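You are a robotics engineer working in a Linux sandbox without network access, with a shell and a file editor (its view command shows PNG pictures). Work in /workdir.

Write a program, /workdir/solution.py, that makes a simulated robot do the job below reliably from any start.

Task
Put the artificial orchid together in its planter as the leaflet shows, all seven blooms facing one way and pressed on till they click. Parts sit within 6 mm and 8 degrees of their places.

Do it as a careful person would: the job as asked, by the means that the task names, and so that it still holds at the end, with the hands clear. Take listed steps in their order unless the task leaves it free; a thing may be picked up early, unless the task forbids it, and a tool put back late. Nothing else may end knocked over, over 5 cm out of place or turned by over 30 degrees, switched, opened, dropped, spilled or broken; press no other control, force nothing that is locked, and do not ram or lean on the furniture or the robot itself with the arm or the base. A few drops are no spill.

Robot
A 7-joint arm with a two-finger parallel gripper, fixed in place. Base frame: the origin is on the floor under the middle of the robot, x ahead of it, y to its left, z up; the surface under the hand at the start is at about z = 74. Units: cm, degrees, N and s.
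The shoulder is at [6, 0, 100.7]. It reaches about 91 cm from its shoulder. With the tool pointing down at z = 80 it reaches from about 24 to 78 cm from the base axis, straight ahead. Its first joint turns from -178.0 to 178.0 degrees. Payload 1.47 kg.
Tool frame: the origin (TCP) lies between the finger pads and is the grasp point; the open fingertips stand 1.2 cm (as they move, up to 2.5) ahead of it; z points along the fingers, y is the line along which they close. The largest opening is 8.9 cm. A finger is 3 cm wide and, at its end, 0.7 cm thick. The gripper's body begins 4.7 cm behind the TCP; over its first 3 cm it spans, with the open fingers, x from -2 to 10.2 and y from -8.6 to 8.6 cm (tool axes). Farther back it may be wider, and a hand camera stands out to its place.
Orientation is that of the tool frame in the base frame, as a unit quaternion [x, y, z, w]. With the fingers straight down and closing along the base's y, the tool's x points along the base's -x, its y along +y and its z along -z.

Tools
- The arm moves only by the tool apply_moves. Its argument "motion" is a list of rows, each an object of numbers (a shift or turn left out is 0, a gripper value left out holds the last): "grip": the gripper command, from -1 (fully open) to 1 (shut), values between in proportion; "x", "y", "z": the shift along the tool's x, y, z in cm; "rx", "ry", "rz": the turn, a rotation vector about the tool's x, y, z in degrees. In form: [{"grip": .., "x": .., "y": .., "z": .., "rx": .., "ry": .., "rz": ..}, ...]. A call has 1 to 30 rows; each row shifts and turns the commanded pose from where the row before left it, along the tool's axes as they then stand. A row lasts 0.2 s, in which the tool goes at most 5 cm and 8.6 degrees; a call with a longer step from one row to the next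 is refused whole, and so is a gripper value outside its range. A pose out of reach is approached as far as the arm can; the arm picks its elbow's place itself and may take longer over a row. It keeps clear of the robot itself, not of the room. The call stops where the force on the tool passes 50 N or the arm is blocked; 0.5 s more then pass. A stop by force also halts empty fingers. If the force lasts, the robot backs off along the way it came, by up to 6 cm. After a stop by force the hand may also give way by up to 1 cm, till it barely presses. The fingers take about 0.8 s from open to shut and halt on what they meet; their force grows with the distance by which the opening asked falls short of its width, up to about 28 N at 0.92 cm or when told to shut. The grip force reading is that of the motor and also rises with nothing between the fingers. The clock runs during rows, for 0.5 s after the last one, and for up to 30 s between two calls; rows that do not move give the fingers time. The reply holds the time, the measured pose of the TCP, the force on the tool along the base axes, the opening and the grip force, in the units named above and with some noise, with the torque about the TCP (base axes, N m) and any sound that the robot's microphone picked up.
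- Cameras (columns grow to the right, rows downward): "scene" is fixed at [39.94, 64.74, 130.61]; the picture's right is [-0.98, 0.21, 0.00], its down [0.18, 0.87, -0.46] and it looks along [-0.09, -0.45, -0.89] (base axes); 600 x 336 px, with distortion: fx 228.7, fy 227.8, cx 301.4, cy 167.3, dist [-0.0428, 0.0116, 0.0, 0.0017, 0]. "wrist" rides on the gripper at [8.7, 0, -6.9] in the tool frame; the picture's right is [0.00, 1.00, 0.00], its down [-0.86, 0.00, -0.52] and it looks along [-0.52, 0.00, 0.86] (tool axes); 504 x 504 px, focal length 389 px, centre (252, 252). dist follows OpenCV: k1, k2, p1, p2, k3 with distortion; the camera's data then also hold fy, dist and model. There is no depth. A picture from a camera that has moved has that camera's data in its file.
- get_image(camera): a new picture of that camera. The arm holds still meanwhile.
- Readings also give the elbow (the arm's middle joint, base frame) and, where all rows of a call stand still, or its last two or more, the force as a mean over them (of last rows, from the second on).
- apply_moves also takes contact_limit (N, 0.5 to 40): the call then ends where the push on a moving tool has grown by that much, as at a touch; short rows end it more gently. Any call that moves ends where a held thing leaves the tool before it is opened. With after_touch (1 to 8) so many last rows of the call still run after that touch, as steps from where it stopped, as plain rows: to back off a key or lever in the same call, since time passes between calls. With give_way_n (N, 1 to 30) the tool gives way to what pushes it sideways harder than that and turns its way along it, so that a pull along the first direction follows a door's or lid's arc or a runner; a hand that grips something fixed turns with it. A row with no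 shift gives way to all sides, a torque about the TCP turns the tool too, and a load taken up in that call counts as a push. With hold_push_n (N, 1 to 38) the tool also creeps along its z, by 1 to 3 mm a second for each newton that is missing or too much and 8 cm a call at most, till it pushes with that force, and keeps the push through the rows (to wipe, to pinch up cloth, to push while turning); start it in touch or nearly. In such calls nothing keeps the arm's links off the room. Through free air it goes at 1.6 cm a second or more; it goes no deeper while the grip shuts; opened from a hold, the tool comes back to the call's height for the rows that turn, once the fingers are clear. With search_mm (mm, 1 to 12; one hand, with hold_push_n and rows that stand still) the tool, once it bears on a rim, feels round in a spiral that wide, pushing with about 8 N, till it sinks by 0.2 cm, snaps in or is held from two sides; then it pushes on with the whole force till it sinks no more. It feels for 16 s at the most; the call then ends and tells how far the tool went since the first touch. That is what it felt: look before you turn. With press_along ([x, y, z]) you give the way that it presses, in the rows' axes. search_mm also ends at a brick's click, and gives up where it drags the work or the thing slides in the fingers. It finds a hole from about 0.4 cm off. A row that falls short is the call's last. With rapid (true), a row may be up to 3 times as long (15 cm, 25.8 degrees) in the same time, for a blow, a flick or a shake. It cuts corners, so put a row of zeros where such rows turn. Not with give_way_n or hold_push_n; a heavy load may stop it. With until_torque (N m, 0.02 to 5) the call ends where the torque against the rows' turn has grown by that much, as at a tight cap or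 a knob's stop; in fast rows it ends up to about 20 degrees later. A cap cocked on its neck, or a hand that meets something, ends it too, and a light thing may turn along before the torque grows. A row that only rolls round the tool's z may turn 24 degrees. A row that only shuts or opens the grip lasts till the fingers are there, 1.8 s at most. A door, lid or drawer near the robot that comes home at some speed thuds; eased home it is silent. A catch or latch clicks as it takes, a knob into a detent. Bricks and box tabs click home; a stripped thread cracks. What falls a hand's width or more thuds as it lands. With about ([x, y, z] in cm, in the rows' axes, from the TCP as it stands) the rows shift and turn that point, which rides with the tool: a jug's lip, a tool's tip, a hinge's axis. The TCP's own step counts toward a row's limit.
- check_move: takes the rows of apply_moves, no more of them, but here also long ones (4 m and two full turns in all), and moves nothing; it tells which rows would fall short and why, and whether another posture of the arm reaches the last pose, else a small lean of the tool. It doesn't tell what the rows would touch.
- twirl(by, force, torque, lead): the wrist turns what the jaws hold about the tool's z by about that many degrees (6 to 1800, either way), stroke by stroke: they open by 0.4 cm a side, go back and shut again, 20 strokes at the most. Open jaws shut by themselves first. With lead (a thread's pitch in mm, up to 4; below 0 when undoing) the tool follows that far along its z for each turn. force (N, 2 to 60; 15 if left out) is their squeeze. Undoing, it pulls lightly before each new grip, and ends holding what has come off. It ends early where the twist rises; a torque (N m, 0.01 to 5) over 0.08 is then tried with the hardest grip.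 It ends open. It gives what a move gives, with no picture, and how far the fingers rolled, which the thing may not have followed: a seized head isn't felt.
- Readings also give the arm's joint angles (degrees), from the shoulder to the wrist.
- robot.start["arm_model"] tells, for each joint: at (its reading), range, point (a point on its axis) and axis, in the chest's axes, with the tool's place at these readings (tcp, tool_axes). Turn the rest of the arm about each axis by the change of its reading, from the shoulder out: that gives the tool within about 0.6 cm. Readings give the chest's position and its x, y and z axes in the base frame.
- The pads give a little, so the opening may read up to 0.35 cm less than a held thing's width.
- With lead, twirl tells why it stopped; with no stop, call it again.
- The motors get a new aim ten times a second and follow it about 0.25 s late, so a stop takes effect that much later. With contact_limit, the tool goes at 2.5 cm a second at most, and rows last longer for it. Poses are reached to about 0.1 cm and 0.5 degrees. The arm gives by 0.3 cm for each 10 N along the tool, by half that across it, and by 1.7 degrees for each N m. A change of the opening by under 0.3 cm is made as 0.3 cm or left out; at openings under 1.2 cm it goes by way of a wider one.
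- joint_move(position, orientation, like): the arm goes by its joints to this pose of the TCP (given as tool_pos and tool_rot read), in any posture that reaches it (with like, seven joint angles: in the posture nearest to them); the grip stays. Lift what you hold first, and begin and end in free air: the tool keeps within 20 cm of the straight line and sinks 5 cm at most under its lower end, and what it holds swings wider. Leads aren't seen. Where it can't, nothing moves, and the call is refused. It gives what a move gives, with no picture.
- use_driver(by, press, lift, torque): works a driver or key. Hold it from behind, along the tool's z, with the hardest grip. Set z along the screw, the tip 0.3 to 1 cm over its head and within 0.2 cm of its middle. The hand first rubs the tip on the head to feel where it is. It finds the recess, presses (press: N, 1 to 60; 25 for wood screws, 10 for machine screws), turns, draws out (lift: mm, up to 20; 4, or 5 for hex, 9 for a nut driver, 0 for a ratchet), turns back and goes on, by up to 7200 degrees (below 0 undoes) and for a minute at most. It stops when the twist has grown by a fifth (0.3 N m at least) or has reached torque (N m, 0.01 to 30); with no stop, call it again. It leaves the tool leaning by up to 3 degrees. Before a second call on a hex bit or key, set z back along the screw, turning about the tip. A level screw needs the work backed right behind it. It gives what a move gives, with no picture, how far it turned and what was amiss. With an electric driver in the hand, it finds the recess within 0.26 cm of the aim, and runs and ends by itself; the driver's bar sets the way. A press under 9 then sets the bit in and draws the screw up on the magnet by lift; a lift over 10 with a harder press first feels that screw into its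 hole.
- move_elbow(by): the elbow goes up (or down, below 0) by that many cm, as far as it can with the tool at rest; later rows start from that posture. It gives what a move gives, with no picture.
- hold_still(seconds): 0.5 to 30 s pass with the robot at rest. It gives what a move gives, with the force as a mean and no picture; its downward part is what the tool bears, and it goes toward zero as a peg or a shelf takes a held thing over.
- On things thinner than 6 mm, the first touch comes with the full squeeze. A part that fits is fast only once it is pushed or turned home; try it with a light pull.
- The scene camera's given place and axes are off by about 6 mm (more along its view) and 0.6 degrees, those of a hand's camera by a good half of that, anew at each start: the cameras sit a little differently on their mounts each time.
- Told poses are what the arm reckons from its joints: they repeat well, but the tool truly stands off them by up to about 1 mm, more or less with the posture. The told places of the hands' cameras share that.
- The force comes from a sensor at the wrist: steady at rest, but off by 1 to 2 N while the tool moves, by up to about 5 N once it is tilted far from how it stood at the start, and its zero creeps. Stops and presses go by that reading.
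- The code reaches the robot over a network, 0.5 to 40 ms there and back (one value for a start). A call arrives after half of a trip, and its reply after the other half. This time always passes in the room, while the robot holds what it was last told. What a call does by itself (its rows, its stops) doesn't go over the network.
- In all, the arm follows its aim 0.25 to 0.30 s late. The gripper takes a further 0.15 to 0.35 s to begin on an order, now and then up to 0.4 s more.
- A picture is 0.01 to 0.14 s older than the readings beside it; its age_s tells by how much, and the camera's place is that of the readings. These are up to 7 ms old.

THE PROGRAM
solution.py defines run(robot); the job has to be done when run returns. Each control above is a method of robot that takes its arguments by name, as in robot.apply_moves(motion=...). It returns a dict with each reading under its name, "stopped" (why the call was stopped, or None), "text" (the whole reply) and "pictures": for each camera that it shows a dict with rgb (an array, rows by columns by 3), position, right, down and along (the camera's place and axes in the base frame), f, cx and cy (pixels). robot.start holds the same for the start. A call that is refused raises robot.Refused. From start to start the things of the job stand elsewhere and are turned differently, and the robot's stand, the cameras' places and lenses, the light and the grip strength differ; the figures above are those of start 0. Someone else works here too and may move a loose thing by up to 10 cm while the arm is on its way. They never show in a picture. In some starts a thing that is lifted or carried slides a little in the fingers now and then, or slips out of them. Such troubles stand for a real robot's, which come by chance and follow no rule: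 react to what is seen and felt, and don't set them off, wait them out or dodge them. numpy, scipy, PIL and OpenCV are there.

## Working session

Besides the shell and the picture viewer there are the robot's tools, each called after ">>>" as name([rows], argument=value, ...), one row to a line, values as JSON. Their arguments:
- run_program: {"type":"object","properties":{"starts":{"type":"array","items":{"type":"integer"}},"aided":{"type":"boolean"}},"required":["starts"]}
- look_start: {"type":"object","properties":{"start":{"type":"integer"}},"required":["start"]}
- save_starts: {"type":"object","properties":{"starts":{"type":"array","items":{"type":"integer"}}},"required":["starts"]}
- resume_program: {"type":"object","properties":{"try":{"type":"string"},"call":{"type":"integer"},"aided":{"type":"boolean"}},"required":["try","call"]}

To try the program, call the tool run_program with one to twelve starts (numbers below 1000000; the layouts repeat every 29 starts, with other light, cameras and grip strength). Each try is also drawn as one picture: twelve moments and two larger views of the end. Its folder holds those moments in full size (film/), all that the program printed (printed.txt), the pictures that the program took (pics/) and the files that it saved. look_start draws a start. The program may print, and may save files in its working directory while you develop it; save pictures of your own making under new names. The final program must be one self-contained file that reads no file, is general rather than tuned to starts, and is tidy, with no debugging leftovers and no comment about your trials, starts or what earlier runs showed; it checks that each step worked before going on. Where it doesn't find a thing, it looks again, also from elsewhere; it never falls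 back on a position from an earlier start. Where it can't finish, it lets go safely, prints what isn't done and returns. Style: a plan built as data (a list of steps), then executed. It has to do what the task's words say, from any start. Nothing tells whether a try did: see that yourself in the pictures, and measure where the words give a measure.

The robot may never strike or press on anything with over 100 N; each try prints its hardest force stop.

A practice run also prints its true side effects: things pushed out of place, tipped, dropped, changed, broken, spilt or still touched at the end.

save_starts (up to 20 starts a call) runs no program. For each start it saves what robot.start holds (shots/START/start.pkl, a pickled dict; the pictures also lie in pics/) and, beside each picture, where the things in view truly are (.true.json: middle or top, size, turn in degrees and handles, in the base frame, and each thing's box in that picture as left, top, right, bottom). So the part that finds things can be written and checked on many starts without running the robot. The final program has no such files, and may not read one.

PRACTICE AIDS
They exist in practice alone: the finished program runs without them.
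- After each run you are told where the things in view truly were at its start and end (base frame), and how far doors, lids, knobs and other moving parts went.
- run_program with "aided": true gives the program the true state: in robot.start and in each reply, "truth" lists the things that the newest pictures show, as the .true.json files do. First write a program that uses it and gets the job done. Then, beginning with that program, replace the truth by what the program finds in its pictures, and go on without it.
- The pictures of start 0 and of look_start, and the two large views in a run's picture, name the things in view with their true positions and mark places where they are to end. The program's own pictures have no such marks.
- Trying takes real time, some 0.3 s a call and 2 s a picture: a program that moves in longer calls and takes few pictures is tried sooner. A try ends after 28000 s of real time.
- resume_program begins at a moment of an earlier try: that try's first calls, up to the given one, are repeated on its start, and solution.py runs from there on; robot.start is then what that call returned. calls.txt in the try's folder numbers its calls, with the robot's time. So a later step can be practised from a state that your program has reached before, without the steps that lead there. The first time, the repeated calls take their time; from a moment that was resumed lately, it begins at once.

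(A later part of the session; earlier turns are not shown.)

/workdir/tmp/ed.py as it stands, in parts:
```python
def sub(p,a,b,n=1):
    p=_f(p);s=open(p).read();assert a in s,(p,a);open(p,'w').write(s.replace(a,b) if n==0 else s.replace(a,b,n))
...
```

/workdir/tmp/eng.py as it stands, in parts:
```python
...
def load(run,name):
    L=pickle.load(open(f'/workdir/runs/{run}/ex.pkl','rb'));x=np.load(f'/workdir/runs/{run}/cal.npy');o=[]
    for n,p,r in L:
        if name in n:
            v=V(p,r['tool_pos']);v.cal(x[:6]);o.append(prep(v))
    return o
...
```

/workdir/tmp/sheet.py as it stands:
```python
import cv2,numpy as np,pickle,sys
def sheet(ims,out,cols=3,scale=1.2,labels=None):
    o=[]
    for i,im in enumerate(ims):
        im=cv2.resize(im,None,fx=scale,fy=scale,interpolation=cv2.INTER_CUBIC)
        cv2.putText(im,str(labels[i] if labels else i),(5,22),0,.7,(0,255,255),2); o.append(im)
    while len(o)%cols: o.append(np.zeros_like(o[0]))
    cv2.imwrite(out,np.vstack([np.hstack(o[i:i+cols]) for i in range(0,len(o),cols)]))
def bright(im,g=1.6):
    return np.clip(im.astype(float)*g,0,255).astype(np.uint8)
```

```bash
cd /workdir && cat prog/h_job.py
```

```text
# ---------------------------------------------------------------- the job
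JOINTS = {  # how deep a part goes in, the push that means a touch, and the offsets from which its seat is sighted
    'moss': (2.57, 6, [(0, 7, 5), (0, 0, 5), (0, 0, 3.3)]),
    'leaf': (PEG, 2, [(0, 0, 4.5), (0, 0, 8), (0, 0, 2.6)]),
    'spike': (PEG, 2, [(0, 0, 4.5), (0, 0, 8), (0, 0, 2.6)]),
    'bloom': (PIN_TOP - PIN_FOOT, 2, [(0, 0, 3), (0, 0, 7), (0, 0, 1.25)]),
}
REST_HEIGHT = 1.3
FACING = {'short spike': 90, 'tall spike': -90}


def overreach(moss, socket):
    """By how much the pins would be out of easy reach with the short spike in that socket of the moss."""
    pins = np.concatenate([apply(moss @ SOCKETS['spike'][i], SHAPES[kind].seats)
                           for kind, i in (('short spike', socket), ('tall spike', 1 - socket))]) - SHOULDER
    return np.maximum(0, np.hypot(length(pins[:, :2]) - 7.6, pins[:, 2] + 29.5) - 61.4).sum()


def overhang(moss, bloom):
    """By how much the finished orchid would stand in the way of a hand over that bloom."""
    x, y, _ = apply(inverse(moss), bloom.place)
    return max(0, 11 - math.hypot(max(0, abs(x) - 17), y))


class Job(Bench):
    """The steps of the assembly. Each one checks its outcome and raises Trouble if that is not as it should be."""

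    def vacant(self, seats):
        return [seat for seat in seats if all(length(thing.place - seat.T[:3, 3]) > 1.2
                                              for thing in self.things if thing.base is seat.base)]

    def seats(self, kind, base):
        """The seats that the next part of that kind may take."""
        if kind == 'moss':
            return self.vacant([Seat(base, upright(0, 0, MOSS_HEIGHT, yaw)) for yaw in (0, 180)])
        if kind == 'bloom':
            pins = sorted(base.shape.seats, key=lambda pin: pin[2])
            return self.vacant([Seat(base, upright(*pin, FACING[base.kind])) for pin in pins])[:1]
        if kind == 'short spike':
            costs = [overreach(base.T, socket) for socket in (0, 1)]
            return [Seat(base, T) for T, cost in zip(SOCKETS['spike'], costs) if cost < min(costs) + 1]
        return self.vacant([Seat(base, T) for T in SOCKETS.get(kind, SOCKETS['spike'])])

    def stands(self, part):
        """The places in the racks where a part can wait to be gripped anew."""
        seats = [Seat(rack, local @ turn(Z, yaw)) for rack in self.things if rack.kind in RACKS
                 for local in {T.tobytes(): T for kind, T in RACKS[rack.kind]
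                               if (kind == 'bloom') == (part.kind == 'bloom')}.values()
                 for yaw in (0, 90, 180, 270) if part.kind != 'moss']
        return [seat for seat in seats if all(apart(seat.T, T)[0] > 2 or apart(seat.T, T)[1] > 20 for T in self.shunned)
                and lift_room(part.at(seat.T), self.besides(part, seat.base)) > 0.8]

    def rests(self, part, ups):
        """Roomy places on the table where a part can be laid with one of those directions of its own up."""
        spots = np.array([polar(radius, azimuth, 0) for radius, azimuth in grid(range(44, 69, 3), range(-60, 100, 3))])
        points, room, seats = thin_out(part.shape.skin, 1.5), self.the('room'), []
        for up, yaw in itertools.product(ups, range(0, 360, 45)):
            T = turn(Z, yaw) @ inverse(frame(up, np.roll(up, 1) + 0.1, part.shape.middle))
            T[2, 3] += TABLE + REST_HEIGHT - apply(T, part.shape.hull)[:, 2].min()
            lying = spots[:, None] + apply(T, points)
            on_table = np.flatnonzero((self.ground.find_simplex(lying[..., :2]) >= 0).all(1))
            gaps = ball_room(self.besides(part, room), lying[on_table], np.zeros(len(points)))
            if gaps.max(initial=0) > 1.5:
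                best = on_table[np.argmax(np.where(gaps > 1.5, gaps - 0.1 * np.abs(length(spots[on_table]) - 53), -9))]
                seats.append(Seat(room, shift(spots[best]) @ T))
        return seats

    # ---- planning
    def plan(self, part, seats):
        return plan_transfer(part, seats, self.besides(part), self.arm.joints, self.carried)

    def plan_over_rack(self, part, seats):
        """A transfer to a stand from which the part can go on to one of the seats; the cost is that of both."""
        stands = self.stands(part)
        for _ in range(5):
            first = self.plan(part, stands)
            if not first:
                return None
            onward = plan_transfer(Thing(part.kind, first.seat.T), seats, self.besides(part), self.arm.joints)
            if onward:
                first.cost += onward.cost + 30
                return first
            stands.remove(first.seat)
        return None

    def plan_over_table(self, part, _):
        """A transfer that lays a leaf where it is easier to take: on its side, or else as it lies now."""
        for ups in ([resting_up(part.shape, side) for side in (Y, -Y)], [part.T[2, :3]]):
            transfer = self.plan(part, self.rests(part, ups))
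            if transfer:
                transfer.cost += 250
                return transfer
        return None

    def delay(self, part):
        """A cost that puts off a part that gave trouble, and brings forward a bloom that will be hard to get at."""
        return 40 * part.failures - (25 * overhang(self.the('moss').T, part) if part.kind == 'bloom' else 0)

    def choose(self, kind, seats):
        """The next transfer that brings a part of that kind nearer to one of the seats."""
        parts = [self.held] if self.held else [part for part in self.every(kind) if not part.base or part.base.kind in RACKS]
        if not parts:
            raise Trouble(f'no {kind} is to be seen')
        for part in parts:
            if not (part.seat or part.examined or self.held):
                self.examine(part)
        best = None
        plans = [(self.plan, 80), (self.plan_over_rack, 300), (self.plan_over_table, 450)]
        for plan, good_enough in plans if kind.endswith('leaf') else plans[:2]:
            for part in sorted(parts, key=lambda part: (self.delay(part), length(part.place - SHOULDER))):
                transfer = plan(part, seats) if not best or best.cost > good_enough else None
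                if transfer:
                    transfer.cost += self.delay(part) - min(map(self.delay, parts))
                    best = cheapest([best, transfer])
        if not best:
            raise Trouble(f'the hand has no way to put a {kind} in its place')
        return best

    # ---- handling
    def take(self, transfer):
        """Shuts the fingers on the part where it stands."""
        part, family, standoff = transfer.part, transfer.family, STANDOFF[transfer.part.sort]
        part.failures += 1
        self.arm.set_hand(family.opening)
        start, ways = pick_ways(part.T @ transfer.grasp @ family.skew, standoff)
        if not self.go([start], ways):
            raise Trouble(f'the arm cannot get to the {part.kind}')
        view, part.examined = self.picture(), False
        if part.base and part.base.kind in RACKS:
            self.track(part.base, [view])
        if self.track(part, [view]) is False:
            raise Trouble(f'the {part.kind} is not where it was')
        tool = part.T @ transfer.grasp @ family.skew
        self.move(backed(tool, 0.8 * standoff), step=1, rest=0)
        if self.move(tool, step=0.5, contact_limit=4) and apart(self.arm.tool, tool)[0] > 0.4:
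            self.move(backed(tool, standoff), step=1)
            raise Trouble(f'the fingers met something beside the {part.kind}')
        self.arm.set_hand(0)
        if not max(0.15, family.width - 0.6) < self.arm.width < family.width + 0.6:
            self.arm.set_hand(family.opening)
            self.move(backed(tool, standoff), step=1)
            raise Trouble(f'the fingers did not close on the {part.kind}')
        x, _, z, _, lean, _ = offset(tool, self.arm.tool)
        transfer.grasp = transfer.grasp @ nudge([x, 0, z, 0, lean, 0])
        part.failures = 0

    def pick(self, transfer):
        self.take(transfer)
        self.carried, transfer.part.seat = transfer, None
        self.move(raised(self.arm.tool, STANDOFF[transfer.part.sort]), step=1)
        self.track_hold(self.picture())

    def tool_for(self, seat, *shifted):
        """The tool pose that has the held part so far off its seat."""
        return seat.T @ shift(*shifted) @ self.carried.grasp

    def headroom(self, seat, low, high):
        """The greatest height, from low to high, to which the held part can be raised over its seat."""
        heights = np.arange(low, high + 0.1, 0.5)
        room = self.space(self.besides(seat.base)).tool_room([self.tool_for(seat, 0, 0, height) for height in heights])
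        return heights[np.logical_and.accumulate(room > min(1, room[0]) - 0.1)][-1]

    def sight(self, seat, offsets):
        """Follows the held part and its base in pictures taken with the part at each of the offsets."""
        views, known = [], False
        for away in offsets:
            before = self.arm.tool
            if self.move(self.tool_for(seat, *away), step=1, contact_limit=5):
                self.move(before, step=1)
                raise Trouble(f'the {self.held.kind} met something on its way')
            views.append(self.picture())
            known |= self.track_hold(views[-1])
            if self.track(seat.base, views) is False:
                raise Trouble(f'the {seat.base.kind} is not where it was')
        if not known:
            raise Trouble(f'the pictures do not show how the {self.held.kind} lies in the hand')

    def place(self, seat):
        """Brings the held part over its seat, sets it in and lets go."""
        part, standoff = self.held, STANDOFF[self.held.sort]
        depth, touch, offsets = JOINTS[part.sort]
        ways = place_ways(self.tool_for(seat, 0, 0, 0), standoff)[1]
        x, y, z = offsets[0]
        if not self.go([self.tool_for(seat, x, side * y, z) for side in ((1, -1) if y else (1,))], ways):
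            raise Trouble(f'the arm cannot bring the {part.kind} to its place')
        high, low = self.headroom(seat, standoff, offsets[1][2]), offsets[2][2]
        self.sight(seat, [offset(seat.T, part.T)[:3], (0, 0, high), (0, 0, low)])
        for _ in range(4):
            clicks = self.arm.clicks
            self.move(self.tool_for(seat, 0, 0, low - 0.1), step=0.3)
            self.move(self.tool_for(seat, 0, 0, -0.1), step=0.3, contact_limit=touch)
            if offset(seat.T, part.T)[2] > depth - 0.35:
                self.feel_for_hole(touch)
            if offset(seat.T, part.T)[2] < depth - 0.35:
                if self.click_on(seat, clicks) if seat.base.sort == 'spike' else self.push_home(seat, depth):
                    return self.release(seat)
            part.failures += 1
            self.move(raised(self.arm.tool, standoff - offset(seat.T, part.T)[2]), step=0.7)
            self.sight(seat, [(0, 0, high), (0, 0, low)])
        self.move(self.tool_for(seat, 0, 0, high), step=1)
        raise Trouble(f'the {part.kind} does not go into its place')

    def lay_down(self, seat):
        """Lowers the held part to the table as far as the fingers allow, and lets go."""
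        part, tool = self.held, self.tool_for(seat, 0, 0, 0)
        start, ways = place_ways(tool, STANDOFF[part.sort])
        if not self.go([start], ways):
            raise Trouble(f'the arm cannot lay the {part.kind} down')
        drop = min(REST_HEIGHT, hand_room(self.besides(), tool[None], self.carried.family.opening)[0] - 0.25)
        self.move(raised(tool, -drop), step=0.5, contact_limit=3)
        part.T = raised(part.T, TABLE - apply(part.T, part.shape.hull)[:, 2].min())
        self.let_go()

    def let_go(self):
        transfer, self.carried = self.carried, None
        self.arm.set_hand(transfer.family.opening)
        self.move(backed(self.arm.tool, STANDOFF[transfer.part.sort]), step=1)

    def feel_for_hole(self, push):
        self.arm.call('apply_moves', motion=[{'grip': self.arm.grip}] * 3, hold_push_n=push, search_mm=3,
                      press_along=(-self.arm.tool[2, :3]).tolist())
        self.check_grip()

    def push_home(self, seat, depth):
        """Tells whether the part could be pushed to the bottom of its seat."""
        part = self.held
        self.track_hold(self.picture())
        miss = offset(seat.T, part.T)
        if 0.25 < miss[2] < depth - 0.35 and length(miss[:2]) < 0.7:
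            self.move(raised(self.arm.tool, -miss[2] - 0.1), step=0.2, contact_limit=8)
            self.track_hold(self.picture())
            miss = offset(seat.T, part.T)
        return miss[2] < 0.6 and length(miss[:2]) < 0.7

    def press(self, clicks, limit):
        """Presses down bit by bit till there is a new click, or the push is at its limit or has ceased to grow."""
        zero, pushes = self.arm.force[2], [-9, -9, -9, 0]
        while self.arm.clicks == clicks and pushes[-4] + 1 < pushes[-1] < limit:
            self.move(raised(self.arm.tool, -0.2), rest=2)
            pushes.append(self.arm.force[2] - zero)
        for _ in range(4):
            if self.arm.force[2] - zero > 2.5:
                self.move(raised(self.arm.tool, (self.arm.force[2] - zero) / 18), rest=2)

    def click_on(self, seat, clicks):
        """Presses a bloom on, by the grip or else with the fingertips on its cap. Tells whether it clicked."""
        self.press(clicks, 22)
        if self.arm.clicks == clicks:
            view = self.picture()
            if self.track_hold(view) and self.track(seat.base, [view]) and apart(seat.T, self.held.T)[0] < 0.5:
                self.press_cap(seat, clicks)
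        return self.arm.clicks > clicks

    def press_cap(self, seat, clicks):
        """Lets go of a bloom on its pin and presses its cap with the fingertips. Grips it again if that fails."""
        transfer, tool = self.carried, seat.T @ self.carried.planned
        tools = np.array([raised(tool, height) for height in np.arange(1, 5, 0.25)])
        above = tools[np.argmax(hand_room([self.held.at(seat.T)], tools, 0.9) > 0.1)]
        self.arm.set_hand(transfer.family.opening)
        self.move(raised(above, 0.6), step=0.5)
        self.arm.set_hand(0.9)
        self.move(raised(above, -0.8), step=0.3, contact_limit=2)
        self.press(clicks, 28)
        self.move(raised(above, 0.6), step=0.5)
        if self.arm.clicks == clicks:
            self.arm.set_hand(transfer.family.opening)
            self.move(tool, step=0.3, contact_limit=3)
            self.arm.set_hand(0)
            transfer.grasp = rigid(inverse(seat.T) @ self.arm.tool)

    def seated(self, part, views):
        """Tells whether the part sits as it should, as far as the views show."""
        part.T = part.seat.T
        return self.track(part, views, (0.9, 0.5, 0.3, 0.15, 0.1), 0.35) is not False and part.sits_true

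    def release(self, seat):
        part = self.held
        self.let_go()
        part.seat, part.failures, views = seat, 0, [self.picture()]
        if not self.seated(part, views) and not self.seated(part, self.look(part.middle, unlike=views)):
            part.failures += 1
            raise Trouble(f'the {part.kind} does not sit in its place')

    # ---- steps
    def fitted(self, kind, base):
        return [part for part in self.every(kind) if part.base and part.base.kind == base]

    def fit_parts(self, kind, base, count):
        """Fits parts of a kind to the base till it has so many."""
        for _ in range(4 * count):
            if len(self.fitted(kind, base)) >= count:
                return
            seats = self.seats(kind, self.the(base))
            if not self.held:
                self.pick(self.choose(kind, seats))
            seat = self.choose(kind, seats).seat
            if seat.base.kind == 'room':
                self.lay_down(seat)
            else:
                self.shunned.append(seat.T)
                self.place(seat)
                self.shunned.pop()
        raise Trouble(f'no grip brings the {kind} to its place')

    def strain(self, moss):
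        """How hard it would be to fit the blooms with the moss at that pose."""
        crowding = sorted(overhang(moss, bloom) for bloom in self.every('bloom'))
        crowding[-2:] = [max(0.3 * amount, amount - 1.5) for amount in crowding[-2:]]
        return min(overreach(moss, 0), overreach(moss, 1)) + sum(crowding)

    def make_room(self):
        """Slides the planter, by its moss, if the pins would be out of reach or the blooms hard to get at."""
        moss, planter = self.the('moss'), self.the('planter')
        for _ in range(3):
            if self.held or self.strain(moss.T) < 1.5 or len(self.family(moss)) > 5:
                return
            transfer = plan_transfer(moss, [Seat(moss, np.eye(4))], self.besides(moss), self.arm.joints)
            goal = self.better_place(transfer, self.family(planter)) if transfer else None
            if goal is None:
                return
            self.take(transfer)
            self.move(goal @ transfer.grasp, step=0.6)
            self.relocate(moss, self.arm.tool @ inverse(transfer.grasp))
            self.arm.set_hand(transfer.family.opening)
            self.move(backed(self.arm.tool, STANDOFF['moss']), step=1)
            if not self.track(moss, [self.picture()]):
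                raise Trouble('the planter did not follow the hand')

    def better_place(self, transfer, movers):
        """A pose of the moss that strains the arm less, and to which planter and hand have a free way, or None."""
        def cost(goal):
            distance, twist = apart(moss.T, goal)
            return 6 * self.strain(goal) + distance + 0.2 * twist

        def room(poses, points):
            return ball_room(others, apply(poses, points), np.zeros(len(points))).min()
        moss, others = transfer.part, self.besides(self.the('room'), *movers)
        body = thin_out(np.concatenate([moss.local(apply(thing.T, thing.shape.skin)) for thing in movers]), 1.0)
        leaves = thin_out(np.concatenate([apply(T, SHAPES[kind].skin) for kind in ('long leaf', 'short leaf')
                                          for T in SOCKETS[kind]]), 1.0)
        goals = [shift(x, y, 0) @ moss.T @ turn(Z, yaw * math.hypot(x, y))
                 for x, y, yaw in grid(range(-24, 25, 2), range(-24, 25, 2), (0, -1, 1))]
        for goal in sorted(goals, key=cost):
            if cost(goal) > cost(moss.T) - 3:
                return None
            way = np.array(between(moss.T, goal, 8))
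            if (room(way, body) > 1.2 and room(way[-1:], np.r_[body, leaves]) > 2 and self.ground.find_simplex(goal[:2, 3]) >= 0
                    and hand_room(others, way @ transfer.grasp, transfer.family.opening).min() > 1.2):
                return goal
        return None

    def inspect(self):
        """Looks the orchid over from all round."""
        moss = self.the('moss')
        views = self.look(moss.place + 10 * Z, 3, 32)
        for part in self.family(moss):
            if self.track(part, views, enough=0.4) is False or not part.sits_true:
                part.failures += 1
                raise Trouble(f'a {part.kind} does not sit in its place')

    def give_up(self):
        """Puts what the hand holds in a rack or on the table, and tells what is not done."""
        with contextlib.suppress(Trouble, self.arm.robot.Refused):
            transfer = self.held and self.plan(self.held, self.stands(self.held))
            if transfer:
                self.place(transfer.seat)
        with contextlib.suppress(Trouble, self.arm.robot.Refused):
            transfer = self.held and self.plan_over_table(self.held, [])
            if transfer:
                self.lay_down(transfer.seat)
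        with contextlib.suppress(Trouble, self.arm.robot.Refused):
            if self.held:
                self.move(raised(self.arm.tool, TABLE - self.arm.tool[2, 3]), step=1, contact_limit=3)
                self.let_go()
        self.arm.move(raised(self.arm.tool, 8), step=1, contact_limit=5)
        for step, *arguments in PLAN:
            if step is Job.fit_parts and len(self.fitted(*arguments[:2])) < arguments[2]:
                kind, base, count = arguments
                print(f'Not done: the {base} has {len(self.fitted(kind, base))} of {count} of the part "{kind}".')
        print('The orchid has not passed its last check.')


PLAN = [
    (Job.survey,),
    (Job.fit_parts, 'moss', 'planter', 1),
    (Job.make_room,),
    (Job.fit_parts, 'long leaf', 'moss', 2),
    (Job.fit_parts, 'short leaf', 'moss', 2),
    (Job.make_room,),
    (Job.fit_parts, 'short spike', 'moss', 1),
    (Job.fit_parts, 'bloom', 'short spike', 3),
    (Job.fit_parts, 'tall spike', 'moss', 1),
    (Job.fit_parts, 'bloom', 'tall spike', 4),
    (Job.inspect,),
]
ROUNDS = 6


def run(robot):
    """Goes through the plan, and after any trouble through it again; steps that are done do nothing."""
    job = Job(robot)
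    for _ in range(ROUNDS):
        try:
            for step, *arguments in PLAN:
                step(job, *arguments)
        except (Trouble, robot.Refused) as trouble:
            print(f'Looking again: {trouble}.')
        else:
            print('The orchid is put together.')
            return
    job.give_up()
```

```bash
cd /workdir && cat src/log.py tmp/st.py tmp/sum.py tmp/sh3.py tmp/ed.py; ls; ls tries | tail -30
```

```text
import pickle, time, traceback, sys
_L={'pics':[],'depth':0,'job':None,'on':0};_F=open('log.txt','w')
def note(*a):
    j=_L['job'];print('%6.1f'%(j.arm.reading['time_s'] if j else 0),' '*_L['depth'],*a,file=_F,flush=True)
def _d(x):
    if isinstance(x,Thing): return x.kind+str(x.place.round(1).tolist()).replace(' ','')
    if isinstance(x,Seat): return 'seat:'+x.base.kind+str(x.local[:3,3].round(1).tolist()).replace(' ','')+'%.0f'%yaw_of(x.local)
    if isinstance(x,Transfer): return f"<{_d(x.part)} {x.family.name}{offset(np.eye(4),x.family.skew)[3]:.0f} lean {angle((x.part.T@x.grasp)[:3,2],-Z):.0f}/{angle((x.seat.T@x.grasp)[:3,2],-Z):.0f} {_d(x.seat)} cost {x.cost:.0f}>"
    if isinstance(x,(list,tuple)): return '[%d]'%len(x)
    if isinstance(x,np.ndarray): return str(x[:3,3].round(1)) if x.shape==(4,4) else ''
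    if isinstance(x,View): return ''
    return str(x)
def _state():
    j=_L['job'];return (j.camera.mount,j.camera.gain,[(t.kind,t.T.copy()) for t in j.things])
def _wrap(cls,name,quiet=False):
    f=getattr(cls,name,None)
    if f is None: return
    def g(s,*a,**k):
        _L['job']=s;t0=time.process_time()
        if not quiet: note(name,*map(_d,a))
        _L['depth']+=1
        try: r=f(s,*a,**k)
        except Trouble as e:
            if not getattr(e,'told',0): note('TROUBLE',e);e.told=1
            raise
        finally: _L['depth']-=1
        dt=time.process_time()-t0
        if quiet==1 or (quiet==2 and not r): note(name,*map(_d,a),'->',_d(r),'(%.0fs)'%dt if dt>2 else '')
        return r
    setattr(cls,name,g)
_fit=fit
def fit(thing,views,others,*a,**k):
    r=_fit(thing,views,others,*a,**k)
    if _L['on']: _L['fits'].append((round(float(r[1]),2),int(r[2])))
    return r
def _wrapfit(name):
    f=getattr(Bench,name)
    def g(s,*a,**k):
        t=s.held if name=='track_hold' else a[0];T=t.T.copy();_L['on']=1;_L['fits']=[]
        try: r=f(s,*a,**k)
        finally: _L['on']=0
        F=_L['fits'];note(' #%d'%(len(_L['pics'])-1),name,t.kind,r,F[0] if len(F)==1 else (F[0],max(F[1:]),len(F)),(t.place-T[:3,3]).round(2),offset(T,t.T)[3:].round(1),_err(t))
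        if _L['pics']: _L['pics'][-1][3]=_state();_L['pics'][-1][6]=_dump(s)
        return r
    setattr(Bench,name,g)
_NAME={'stone planter':'planter','moss block':'moss','leaf block':'leaf rack','spike block':'spike rack','bloom peg block':'bloom rack','short flower spike':'short spike','tall flower spike':'tall spike','orchid bloom':'bloom'}
def _err(t):
    c=apply(t.T,(t.shape.hull.min(0)+t.shape.hull.max(0))/2)
    D=[c-x['centre'] for x in _L.get('truth') or () if isinstance(x,dict) and _NAME.get(x['name'],x['name'])==t.kind]
    return 'err '+str(min(D,key=length).round(1)) if D else ''
_feel=Job.feel_for_hole
def _feel2(s,*a):
    t=s.arm.reading['time_s'];_feel(s,*a);note('  feel %.0fs'%(s.arm.reading['time_s']-t),[l.split(': ',1)[1][:40] for l in s.arm.reading['text'].split('\n') if l.startswith(('the tool went','stopped'))])
Job.feel_for_hole=_feel2
_rel=Job.release
def _rel2(s,seat): note('  SEATED',s.held.kind,s.carried.family.name,seat.base.kind,offset(seat.T,s.held.T).round(2));return _rel(s,seat)
Job.release=_rel2
_wrapfit('track');_wrapfit('track_hold')
for n in ('survey','examine','pick','place','release','make_room','click_on','press_cap','fit_parts','inspect','lay_down','give_up'): _wrap(Job,n)
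for n in ('plan','plan_over_rack','plan_over_table','choose','push_home','better_place'): _wrap(Job,n,1)
for n in ('go',): _wrap(Job,n,2)
_pic=Bench.picture
def _picture(s):
    _L['job']=s;v=_pic(s);p=_L['last']
    _L['pics'].append([sys._getframe(1).f_code.co_name,{k:x for k,x in p.items() if k!='rgb'},{k:x for k,x in s.arm.reading.items() if k not in ('pictures','truth')},_state(),_L.get('truth'),_L['calls'],_dump(s)])
    return v
Bench.picture=_picture
_move=Bench.move
def _mv(s,*T,**k):
    r=_move(s,*T,**k)
    if k.get('contact_limit') and (k['contact_limit']!=5 or r) or k.get('rest')==2:
        note('  move',k.get('contact_limit',''),'left',(T[-1][:3,3]-s.arm.tool[:3,3]).round(2),'F',s.arm.force,'w',s.arm.width,'STOP' if r else '')
    return r
Bench.move=_mv
class _Robot:
    def __init__(s,r): s.r=r;s.start=r.start;s.Refused=r.Refused;_L['calls']=0
    def __getattr__(s,n):
        def g(**k):
            try: r=getattr(s.r,n)(**k)
            except s.r.Refused as e: note('REFUSED',n,str(e)[:30],np.round(k.get('like',0)));raise
            _L['calls']+=1
            if n=='get_image': _L['last']=r['pictures'][k['camera']];_L['truth']=r.get('truth')
            else:
                x=[l[:160] for l in r['text'].split('\n') if l.startswith('heard')]
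                if x or (r['stopped'] and not k.get('contact_limit')): note('  !!',n,'call',_L['calls'],r['stopped'],x,'F',r['force'],'w',r['gripper_width'])
                if n=='apply_moves' and len(k['motion'])==1 and k['motion'][0]=={'grip':1.0}: note('  shut w',r['gripper_width'],'F',r['force'])
            return r
        return g
_run=run
PLAN=[(getattr(Job,f.__name__),*a) for f,*a in PLAN]
def run(robot):
    try: _run(_Robot(robot))
    except Exception: note(traceback.format_exc());print(traceback.format_exc()[-400:])
    finally:
        note('END cpu %.0f'%time.process_time(),[(t.kind,t.base.kind) for t in _L['job'].things if t.base and t.base.kind not in RACKS].__len__())
        pickle.dump(_L['pics'],open('pics.pkl','wb'))
def _mkthing(kind): return Thing(kind,None)
def _mkfam(kind,i): return grasps_of(kind)[i]
class _P(pickle.Pickler):
    def persistent_id(s,o):
        if isinstance(o,(Block,Part)): return ('s',[k for k,v in SHAPES.items() if v is o][0])
        if isinstance(o,Grasps): return ('g',)+[(k,i) for k in list(STOCK)+['moss'] if k==_L['job'].carried.part.kind for i,f in enumerate(grasps_of(k)) if f is o][0]
        if isinstance(o,type) and o in (Thing,Seat,Transfer,Camera): return ('c',o.__name__)
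    def reducer_override(s,o):
        if isinstance(o,(Thing,Seat,Transfer,Camera)): return (object.__new__,(type(o),),dict(o.__dict__))
        return NotImplemented
class _U(pickle.Unpickler):
    def persistent_load(s,p): return SHAPES[p[1]] if p[0]=='s' else globals()[p[1]] if p[0]=='c' else grasps_of(p[1])[p[2]]
import io
def _dump(j):
    b=io.BytesIO();_P(b).dump(({k:v for k,v in j.__dict__.items() if k!='arm'},j.arm.grip));return b.getvalue()
def restore(j,run,i):
    import glob
    d,g=_U(io.BytesIO(pickle.load(open(sorted(glob.glob('/workdir/runs/%s*'%run))[-1]+'/pics.pkl','rb'))[i][6])).load()
    j.__dict__.update(d);j.arm.grip=g;_L['job']=j;return j
def restore_old(j,run,i,fam):
    import glob
    n,p,r,(m,g,th),tr,call=pickle.load(open(sorted(glob.glob('/workdir/runs/%s*'%run))[-1]+'/pics.pkl','rb'))[i][:6]
    j.camera.mount,j.camera.gain=m,g;j.things=[Thing(k,T) for k,T in th];j.sweeps=j.calibrated=1;j.arm.grip=1.;_L['job']=j
    t=min([t for t in j.things if isinstance(t.shape,Part) or t.kind=="moss"],key=lambda t:length(t.middle-j.arm.tool[:3,3]))
    j.carried=Transfer(t,grasps_of(t.kind)[fam],inverse(t.T)@j.arm.tool,None,0);return j
def say(j,tag):
    r=j.arm.reading;print(f"{tag}: t={r['time_s']} F={r['force']} w={r['gripper_width']}",
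        [l[:260] for l in r['text'].split('\n') if not l.startswith(('time_s','tool_','force','wrist_t','gripper_w','grasp_f','joint ang','elbow','chest','joints allow','mean force'))] or '')
exec(open('/workdir/tmp/lib.py').read())
import io
_src=open('/workdir/src/log.py').read();exec(_src[_src.index('class _U('):_src.index('import io')])
def state(run,i):
    run=run.replace('/','_start');P=pickle.load(open(rd(run)+'/pics.pkl','rb'))[i]
    class R: start=P[2]
    j=Job(R);d,g=_U(io.BytesIO(P[6])).load();j.__dict__.update(d);j.arm.grip=g
    return j
import sys,glob,re
# compact per-placement summary; with a second argument only the unusual lines
brief=len(sys.argv)>2
for d in sorted(glob.glob('/workdir/runs/%s*'%sys.argv[1])):
    print('==',d.split('/')[-1]);cur=''
    def flush():
        global cur
        if cur and (not brief or re.search(r'[!<R]|\{(?!snap)|S\(0\.[4-9]|\d\d°|[5-9]°|c[3-9]\d\d|room',cur) or cur.count(' t')>1+cur.startswith(' ')+('tall' in cur[:12])): print(cur)
        cur=''
    for l in open(d+'/log.txt'):
        t=l[:6].strip();b=l[6:].strip()
        m=re.match(r'pick <(.*?)\[.*?\] ([\w-]+) lean (\S+) seat:(.*?)\[.* cost (\d+)',b)
        if m: flush();cur=f"{float(t):.0f} {m[1]} {m[2]} {m[3]}>{m[4]} c{m[5]}:"
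        elif b.startswith('shut w'): cur+=' w'+b.split()[2]
        elif re.match(r'move [2-3]',b): cur+=' t'+re.findall(r'-?\d+\.\d*',b.split('left')[1].split(']')[0])[2]
        elif b.startswith('feel'): cur+=' f'+b.split()[1]+'('+re.findall(r'-?\d+\.\d+',b.split(']')[0]+' 0.0')[-2]+(')' if 'sank' in b else ' '+b.split("', '")[-1][:14]+')' if "', '" in b else ' none)') if 'feel 0s' not in b and re.findall(r'\[-?\d',b) else ' f?'
        elif b.startswith('SEATED'): V=list(map(float,b[b.index('[')+1:-1].split()));cur+=' S(%.2f %.2f %.0f°)'%((V[0]**2+V[1]**2)**.5,V[2],sum(x*x for x in V[3:])**.5)
        elif b.startswith('TROUBLE'): cur+=' !%s@%.0f'%(b[8:],float(t));flush()
        elif b.startswith('!!') and 'it sank' in b: pass
        elif b.startswith('!!'): cur+=' {'+re.sub(r'.*call \d+ ','',b)[:60].split(' F [')[0].replace("None ['heard: ",'').replace("']",'')+'}'
        elif b.startswith('REFUSED'): cur+=' R'
        elif re.search(r'#\d+ track.* False',b): cur+=' <'+re.sub(r' ?track| False','',b.split('[')[0]).strip()+'>'
        elif b.startswith('END') or 'Error' in l: flush();print(l.strip()[:150])
exec(open('/workdir/tmp/lib.py').read())
# usage: cols run:i,j,k[@zoom] ...
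cols=int(sys.argv[1]);ims=[];names=[];plain=False
for a in sys.argv[2:]:
    if a=='plain': plain=True;continue
    run,sel=a.split(':');z=float(sel.split('@')[1]) if '@' in sel else 1;run=run.replace('/','_start')
    for i in map(int,sel.split('@')[0].split(',')):
        v,th=picview(run,i);S=1 if z==1 and cols>2 else 2 if z<2 else 4
        im=draw(v,[] if plain else [t for t in th if t.kind!='leaflet'],S)
        if z>1:
            c=[t for t in th if isinstance(t.shape,Part)];c=min(c,key=lambda t:t.distance(v.tool[None,:3,3]+v.tool[:3,2])[0])
            q=(v.project(c.place-(0 if c.kind=='bloom' else 1.5)*Z)*S).astype(int);R=int(252*S/z);q=np.clip(q,R,504*S-R);im=im[q[1]-R:q[1]+R,q[0]-R:q[0]+R]
        ims.append(cv2.resize(im,(504,504) if cols>2 else (800,800),interpolation=cv2.INTER_AREA));names.append(f'{run[-2:]} #{i} {v.name} c{v.call}')
sheet(ims,'/workdir/tmp/a.png',cols,min(1.1,3.4/cols) if cols>2 else 1,names)

def sub(p,a,b,n=1):
    p=_f(p);s=open(p).read();assert a in s,(p,a);open(p,'w').write(s.replace(a,b) if n==0 else s.replace(a,b,n))
def cut(p,a,b,new):
    p=_f(p);s=open(p).read();i=s.index(a);j=s.index(b,i) if b else len(s);open(p,'w').write(s[:i]+new+s[j:])
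def _f(p):
    import glob
    return p if '/' in p else glob.glob('/workdir/prog/'+p+'*')[0]
mk.sh
pics
prog
runs
shots
solution.py
src
start0
tmpls: cannot access 'tries': No such file or directory
```

```bash
cd /workdir && cat tmp/lib.py; ls runs | tail -12; ls runs/039_start46 runs/039_start46/pics | head -30; ls runs/039_start46/pics | wc -l; python tmp/sum.py 039_start46 b
```

```text
import glob,json,pickle,sys,time
for _f in sorted(glob.glob('/workdir/prog/*.py')): exec(compile(open(_f).read(),_f,'exec'))
sys.path.insert(0,'/workdir/tmp')
from sheet import sheet
def rundir(s): return sorted(glob.glob(f'/workdir/runs/0[12][0189]_start{s}/ex.pkl'))[-1][:-7]
def rawlog(s): return pickle.load(open(rundir(s)+'/ex.pkl','rb'))
def truth_of(s): return pickle.load(open(rundir(s)+'/truth.pkl','rb'))
NAME={'stone planter':'planter','moss block':'moss','leaf block':'leaf rack','spike block':'spike rack','bloom peg block':'bloom rack','leaflet':'leaflet','long leaf':'long leaf','short leaf':'short leaf','short flower spike':'short spike','tall flower spike':'tall spike','orchid bloom':'bloom'}
def views_of(L,cam=None):
    cam=cam or Camera();V=[]
    for n,p,r in L:
        v=View(cam,p,r['tool_pos'],r['gripper_width']);v.name=n;V.append(v)
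    return cam,V
def draw(v,things,S=1,g=.7,pts=()):
    im=cv2.resize(((np.clip(v.image[:,:,::-1],0,255)/255.)**g*255).astype('u1'),None,fx=S,fy=S,interpolation=cv2.INTER_CUBIC)
    for t in things:
        if t.kind=='room' or np.dot(t.middle-v.T[:3,3],v.T[:3,2])<3: continue
        for c,p,n in Sight(v,t,[]).expected(t.T):
            for q in v.project(apply(t.T,p)):
                if np.abs(q).max()<2000: cv2.circle(im,(int((q[0]+.5)*S),int((q[1]+.5)*S)),1 if S>1 else 0,(0,0,255) if 'short' not in t.kind else (255,255,0),-1)
    for q in pts: cv2.circle(im,(int((q[0]+.5)*S),int((q[1]+.5)*S)),1,(255,0,0),-1)
    return im
def crop(v,t,things,S=3,R=None):
    im=draw(v,things,S);c=(v.project(t.middle)*S).astype(int);R=R or 200
    im=cv2.copyMakeBorder(im,R,R,R,R,0);c=np.clip(c,0,504*S)
    return im[c[1]:c[1]+2*R,c[0]:c[0]+2*R]
def central(V,t): return sorted(V,key=lambda v:length(v.project(t.middle)-(252,200))+1000*(np.dot(t.middle-v.T[:3,3],v.T[:3,2])<3))
def loadblk(s,name='blk'):
    cam,V=views_of(rawlog(s));cam.mount,cam.gain,th=pickle.load(open(f'/workdir/tmp/{name}{s}.pkl','rb'))
    return cam,V,[v for v in V if v.name=='survey'],[Thing(k,T) for k,T in th]

def rd(run): return sorted(glob.glob('/workdir/runs/%s*'%run))[-1]
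def picview(run,i,cache={}):
    d=rd(run)
    if d not in cache: cache[d]=pickle.load(open(d+'/pics.pkl','rb'))
    n,p,r,(m,g,th),tr,call=cache[d][i][:6]
    F=sorted(glob.glob(d+'/pics/*_wrist.png'))[1:]
    p=dict(p,rgb=cv2.imread(F[i])[:,:,::-1])
    cam=Camera();cam.mount,cam.gain=m,g
    v=View(cam,p,r['tool_pos'],r['gripper_width']);v.name=n;v.truth=tr;v.reading=r;v.call=call
    return v,[Thing(k,T) for k,T in th]
036_start40
036_start41
037_start41
038_start38
039_start36
039_start41
039_start42
039_start43
039_start44
039_start45
039_start46
039_start47
runs/039_start46:
calls.txt
film
film.png
log.txt
pics
pics.pkl
printed.txt
solution.py

runs/039_start46/pics:
000_scene.json
000_scene.png
000_wrist.json
000_wrist.png
007_wrist.json
007_wrist.png
010_wrist.json
010_wrist.png
015_wrist.json
015_wrist.png
019_wrist.json
019_wrist.png
022_wrist.json
022_wrist.png
027_wrist.json
027_wrist.png
032_wrist.json
032_wrist.png
035_wrist.json
366
== 039_start46
808 bloom cap0 2/1>tall spike c22: w1.45 {the held thing left the tool; the commanded pose is now the } !the bloom slipped out of the hand@832
1020 bloom cap0 2/1>tall spike c24: w1.45 t-0.33 {snap} S(0.04 0.07 0°) !no bloom is to be seen@1071
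 !no bloom is to be seen@1152
 !no bloom is to be seen@1230
 !no bloom is to be seen@1314
 !no bloom is to be seen@1397
1401.9  END cpu 215 13
```

```bash
cd /workdir && python - <<'E'
import pickle,glob,os
P=pickle.load(open('runs/039_start46/pics.pkl','rb'))
F=sorted(glob.glob('runs/039_start46/pics/*_wrist.png'))
print(len(P),len(F))
print([p[5] for p in P][:20]); print([os.path.basename(f)[:4] for f in F][:21])
calls={p[5] for p in P}
print([os.path.basename(f) for f in F if int(os.path.basename(f).split('_')[0]) not in calls])
print([p[5] for p in P][-5:],F[-5:])
E
awk '$1>800 && $1<1075' runs/039_start46/log.txt | cut -c1-170 | grep -v "move " | head -70
```

```text
181 182
[6, 9, 13, 16, 19, 23, 27, 30, 33, 39, 44, 50, 56, 63, 66, 69, 73, 77, 81, 89]
['000_', '007_', '010_', '015_', '019_', '022_', '027_', '032_', '035_', '039_', '047_', '053_', '061_', '068_', '076_', '080_', '083_', '088_', '092_', '097_', '1003']
['000_wrist.png', '007_wrist.png', '010_wrist.png', '015_wrist.png', '022_wrist.png', '032_wrist.png', '035_wrist.png', '047_wrist.png', '053_wrist.png', '061_wrist.png', '068_wrist.png', '076_wrist.png', '080_wrist.png', '083_wrist.png', '088_wrist.png', '092_wrist.png', '1003_wrist.png', '1006_wrist.png', '1009_wrist.png', '1012_wrist.png', '1019_wrist.png', '1028_wrist.png', '1035_wrist.png', '1040_wrist.png', '106_wrist.png', '116_wrist.png', '122_wrist.png', '128_wrist.png', '135_wrist.png', '146_wrist.png', '153_wrist.png', '166_wrist.png', '173_wrist.png', '183_wrist.png', '191_wrist.png', '197_wrist.png', '208_wrist.png', '220_wrist.png', '225_wrist.png', '231_wrist.png', '236_wrist.png', '242_wrist.png', '248_wrist.png', '254_wrist.png', '265_wrist.png', '268_wrist.png', '271_wrist.png', '281_wrist.png', '309_wrist.png', '313_wrist.png', '316_wrist.png',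 '320_wrist.png', '324_wrist.png', '330_wrist.png', '336_wrist.png', '345_wrist.png', '349_wrist.png', '352_wrist.png', '361_wrist.png', '372_wrist.png', '378_wrist.png', '397_wrist.png', '400_wrist.png', '404_wrist.png', '412_wrist.png', '418_wrist.png', '428_wrist.png', '431_wrist.png', '434_wrist.png', '455_wrist.png', '483_wrist.png', '486_wrist.png', '489_wrist.png', '504_wrist.png', '510_wrist.png', '516_wrist.png', '522_wrist.png', '529_wrist.png', '546_wrist.png', '551_wrist.png', '558_wrist.png', '572_wrist.png', '581_wrist.png', '595_wrist.png', '604_wrist.png', '607_wrist.png', '613_wrist.png', '616_wrist.png', '624_wrist.png', '630_wrist.png', '637_wrist.png', '646_wrist.png', '654_wrist.png', '659_wrist.png', '676_wrist.png', '686_wrist.png', '689_wrist.png', '692_wrist.png', '706_wrist.png', '720_wrist.png', '732_wrist.png', '735_wrist.png', '738_wrist.png', '750_wrist.png', '765_wrist.png', '775_wrist.png', '778_wrist.png', '781_wrist.png', '793_wrist.png', '798_wrist.png', '801_wrist.png', '811_wrist.png', '815_wrist.png', '818_wrist.png', '825_wrist.png', '832_wrist.png', '841_wrist.png', '848_wrist.png', '853_wrist.png', '860_wrist.png', '864_wrist.png', '868_wrist.png', '871_wrist.png', '875_wrist.png', '878_wrist.png', '881_wrist.png', '884_wrist.png', '890_wrist.png', '907_wrist.png', '912_wrist.png', '917_wrist.png', '924_wrist.png', '928_wrist.png', '934_wrist.png', '941_wrist.png', '944_wrist.png', '954_wrist.png', '964_wrist.png', '976_wrist.png', '981_wrist.png', '988_wrist.png', '991_wrist.png', '994_wrist.png', '999_wrist.png']
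[956, 962, 971, 978, 983] ['runs/039_start46/pics/981_wrist.png', 'runs/039_start46/pics/988_wrist.png', 'runs/039_start46/pics/991_wrist.png', 'runs/039_start46/pics/994_wrist.png', 'runs/039_start46/pics/999_wrist.png']
 800.7      #94 track_hold tall spike True ((0.93, 119), (0.94, 101), 77) [ 0. -0. -0.] [ 0. -0. -0.] err [0.1 0.1 0.2]
 800.7    push_home seat:moss[-3.0,0.0,0.0]180 2.27 -> True (3s)
 800.7    release seat:moss[-3.0,0.0,0.0]180
 800.7       SEATED tall spike bend moss [ 0.02  0.01  0.07  0.01 -0.06  0.35]
 807.7      #95 track tall spike True (0.92, 248) [-0.02 -0.01  0.01] [-0.2  1.2  0. ] err [0.  0.  0.1]
 807.7  fit_parts bloom tall spike 4
 807.7    plan bloom[36.7,-31.3,77.1] [1] -> <bloom[36.7,-31.3,77.1] cap0 lean 2/1 seat:tall spike[-4.0,0.0,19.0]-90 cost 22> 
 807.7   choose bloom [1] -> <bloom[36.7,-31.3,77.1] cap0 lean 2/1 seat:tall spike[-4.0,0.0,19.0]-90 cost 22> 
 807.7   pick <bloom[36.7,-31.3,77.1] cap0 lean 2/1 seat:tall spike[-4.0,0.0,19.0]-90 cost 22>
 818.1     #96 track bloom rack True (1.0, 29) [ 0.    0.04 -0.01] [-0.   0.  -0.1] err [-0.   0.1 -1.3]
 818.1     #96 track bloom True (0.97, 94) [ 0.05 -0.03 -0.02] [-0.4  1.3  0.3] err [-0.1  0.1 -0.1]
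 820.8      shut w 1.45 F [0.7, 0.3, 0.1]
 824.4     #97 track_hold bloom True ((0.91, 94), (1.0, 93), 3) [-0.01  0.    0.05] [ 0.6 -0.3  0.6] err [-0.1  0.1 -0. ]
 824.4    plan bloom[36.7,-31.2,80.1] [1] -> <bloom[36.7,-31.2,80.1] cap0 lean 4/2 seat:tall spike[-4.0,0.0,19.0]-90 cost 52> 
 824.4   choose bloom [1] -> <bloom[36.7,-31.2,80.1] cap0 lean 4/2 seat:tall spike[-4.0,0.0,19.0]-90 cost 52> 
 824.4   place seat:tall spike[-4.0,0.0,19.0]-90
 831.6     TROUBLE the bloom slipped out of the hand
 831.6  survey
 860.0    #106 track planter True (0.98, 187) [ 0.02 -0.   -0.01] [-0.  0. -0.] err [ 0.  0. -0.]
 860.0    #106 track leaf rack True (1.0, 486) [-0.   -0.05  0.01] [-0.  -0.   0.1] 
 860.0    #106 track bloom rack True (1.0, 168) [-0.01 -0.03 -0.  ] [ 0. -0. -0.] 
 860.0    #106 track leaflet True ((0.65, 147), (0.74, 147), 25) [ 0.01  0.11 -0.54] [0.  0.1 0.2] 
 860.0    #106 track spike rack True (1.0, 215) [-0.02 -0.02 -0.  ] [ 0. -0. -0.] 
 860.0    #106 track moss True (0.97, 124) [ 0.   -0.01 -0.  ] [ 0. -0. -0.] err [ 0.  0. -0.]
 875.4   go [7] -> False 
 908.1  fit_parts moss planter 1
 908.1  make_room
 908.1  fit_parts long leaf moss 2
 908.1  fit_parts short leaf moss 2
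 908.1  make_room
 908.1  fit_parts short spike moss 1
 908.1  fit_parts bloom short spike 3
 908.1  fit_parts tall spike moss 1
 908.1  fit_parts bloom tall spike 4
 908.1    plan bloom[44.2,-21.5,77.1] [1] -> <bloom[44.2,-21.5,77.1] cap0 lean 2/1 seat:tall spike[-4.0,0.0,19.0]-90 cost 28> 
 908.1   choose bloom [1] -> <bloom[44.2,-21.5,77.1] cap0 lean 2/1 seat:tall spike[-4.0,0.0,19.0]-90 cost 28> 
 908.1   pick <bloom[44.2,-21.5,77.1] cap0 lean 2/1 seat:tall spike[-4.0,0.0,19.0]-90 cost 28>
 924.0     #111 track bloom rack True (0.91, 11) [-0.02  0.    0.01] [ 0. -0.  0.] err [-0.   0.  -1.3]
 924.0     #111 track bloom True (0.98, 98) [ 0.06 -0.01 -0.  ] [-0.1  1.8 -0.3] err [-0.2  0.1 -0.1]
 926.6      shut w 1.45 F [0.6, 0.2, 0.0]
 930.8     #112 track_hold bloom True ((1.0, 95), (1.0, 92), 3) [ 0. -0.  0.] [-0. -0. -0.] err [-0.2  0.  -0. ]
 930.8    plan bloom[44.2,-21.5,80.1] [1] -> <bloom[44.2,-21.5,80.1] cap0 lean 4/1 seat:tall spike[-4.0,0.0,19.0]-90 cost 11> 
 930.8   choose bloom [1] -> <bloom[44.2,-21.5,80.1] cap0 lean 4/1 seat:tall spike[-4.0,0.0,19.0]-90 cost 11> 
 930.8   place seat:tall spike[-4.0,0.0,19.0]-90
 943.2     #113 track_hold bloom True ((1.0, 95), (1.0, 93), 3) [ 0. -0.  0.] [-0. -0. -0.] err [-0.1  0.3  0. ]
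 943.2     #113 track tall spike True (0.96, 234) [-0.04 -0.01 -0.01] [-0.   0.2  0. ] err [-0.   0.   0.1]
 946.8     #114 track_hold bloom True ((0.99, 94), (1.0, 92), 3) [ 0. -0.  0.] [-0. -0. -0.] err [-0.1  0.2 -0. ]
 946.8     #114 track tall spike True (0.95, 489) [ 0. -0.  0.] [ 0.  -0.   0.1] err [ 0.  -0.   0.1]
 951.0     #115 track_hold bloom True ((1.0, 94), (1.0, 93), 3) [ 0. -0.  0.] [-0. -0. -0.] err [-0.   0.2 -0.1]
 951.0     #115 track tall spike True (0.95, 695) [ 0.    0.01 -0.01] [-0.  0.  0.] err [ 0. -0.  0.]
 953.8    click_on seat:tall spike[-4.0,0.0,19.0]-90 3
 959.7       !! apply_moves call 650 None ['heard: snap'] F [3.3, 1.0, 15.3] w 1.45
 963.2    release seat:tall spike[-4.0,0.0,19.0]-90
 963.2       SEATED bloom cap tall spike [ 0.02  0.03  0.05 -0.2   0.05  0.19]
 967.0      #116 track bloom True (0.96, 98) [0.04 0.   0.02] [ 0.   0.5 -0.4] err [-0.   0.2 -0.1]
 967.0    plan bloom[43.7,-28.3,77.1] [1] -> <bloom[43.7,-28.3,77.1] cap0 lean 2/1 seat:tall spike[11.9,0.0,19.0]-90 cost 56> 
 967.0   choose bloom [1] -> <bloom[43.7,-28.3,77.1] cap0 lean 2/1 seat:tall spike[11.9,0.0,19.0]-90 cost 56> 
 967.0   pick <bloom[43.7,-28.3,77.1] cap0 lean 2/1 seat:tall spike[11.9,0.0,19.0]-90 cost 56>
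 977.3     #117 track bloom rack True (0.91, 11) [-0.01  0.06 -0.  ] [ 0.  0. -0.] err [-0.   0.1 -1.3]
 977.3     #117 track bloom True (0.99, 97) [ 0.06 -0.05  0.  ] [-0.1  1.9 -0.3] err [-0.1  0.  -0.1]
 980.0      shut w 1.45 F [0.5, 0.2, 0.4]
 983.8     #118 track_hold bloom True ((1.0, 91), (1.0, 89), 3) [-0.  0. -0.] [ 0.  0. -0.] err [-0.1  0.1 -0. ]
 983.8    plan bloom[43.8,-28.3,80.0] [1] -> <bloom[43.8,-28.3,80.0] cap0 lean 4/1 seat:tall spike[11.9,0.0,19.0]-90 cost 32> 
 983.8   choose bloom [1] -> <bloom[43.8,-28.3,80.0] cap0 lean 4/1 seat:tall spike[11.9,0.0,19.0]-90 cost 32> 
 983.8   place seat:tall spike[11.9,0.0,19.0]-90
 998.9     #119 track_hold bloom True ((1.0, 91), (1.0, 90), 3) [-0.  0. -0.] [0. 0. 0.] err [-0.   0.2 -0. ]
 998.9     #119 track tall spike True (0.92, 269) [-0.   -0.    0.02] [ 0.1 -0.   0. ] err [-0.   0.   0.1]
1002.5     #120 track_hold bloom True ((1.0, 91), (1.0, 90), 3) [-0.  0. -0.] [0. 0. 0.] err [-0.   0.2  0. ]
1002.5     #120 track tall spike True (0.92, 597) [ 0.    0.01 -0.  ] [-0. -0. -0.] err [0.  0.  0.1]
1006.7     #121 track_hold bloom True ((1.0, 91), (1.0, 90), 3) [-0.  0. -0.] [-0.  0.  0.] err [-0.   0.2 -0. ]
```

```bash
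cd /workdir && python - <<'E'
exec(open('tmp/ed.py').read())
sub('tmp/lib.py',"F=sorted(glob.glob(d+'/pics/*_wrist.png'))[1:]","F=sorted(glob.glob(d+'/pics/*_wrist.png'),key=lambda f:int(f.split('/')[-1].split('_')[0]))[1:]")
E
cat tmp/b1.py; python tmp/b1.py 039_start46 62.8,-4.0,74.9 98 145
```

```text
import sys
exec(open('/workdir/tmp/st.py').read())
run=sys.argv[1];p=np.array(eval(sys.argv[2]),float);lo,hi=int(sys.argv[3]),int(sys.argv[4]);ims=[]
for i in range(lo,hi):
    try: v,th=picview(run,i)
    except IndexError: break
    q=v.project(p)
    if v.covers(q,10) and np.dot(p-v.T[:3,3],v.T[:3,2])>3:
        R=int(v.scale(p)*9);im=cv2.copyMakeBorder(draw(v,[],1,.7),R,R,R,R,0);x,y=q.astype(int)
        im=cv2.resize(im[y:y+2*R,x:x+2*R],(270,270),interpolation=cv2.INTER_CUBIC);cv2.putText(im,'%d %s'%(i,v.name),(3,14),0,.5,(0,255,255),1);ims.append(im)
        T=[x for x in v.truth if x['name']=='orchid bloom' and length(np.array(x['centre'])-p)<2]
ims=ims[:18]
while len(ims)%6: ims.append(ims[0]*0)
cv2.imwrite('/workdir/tmp/a.png',np.vstack([np.hstack(ims[k:k+6]) for k in range(0,len(ims),6)]));print(T)
[{'name': 'orchid bloom', 'centre': [62.8, -4.0, 74.9], 'size': [4.8, 1.8, 4.4], 'yaw': -99.0, 'tilt': 92, 'foot_top_z': [72.7, 77.1]}]
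```

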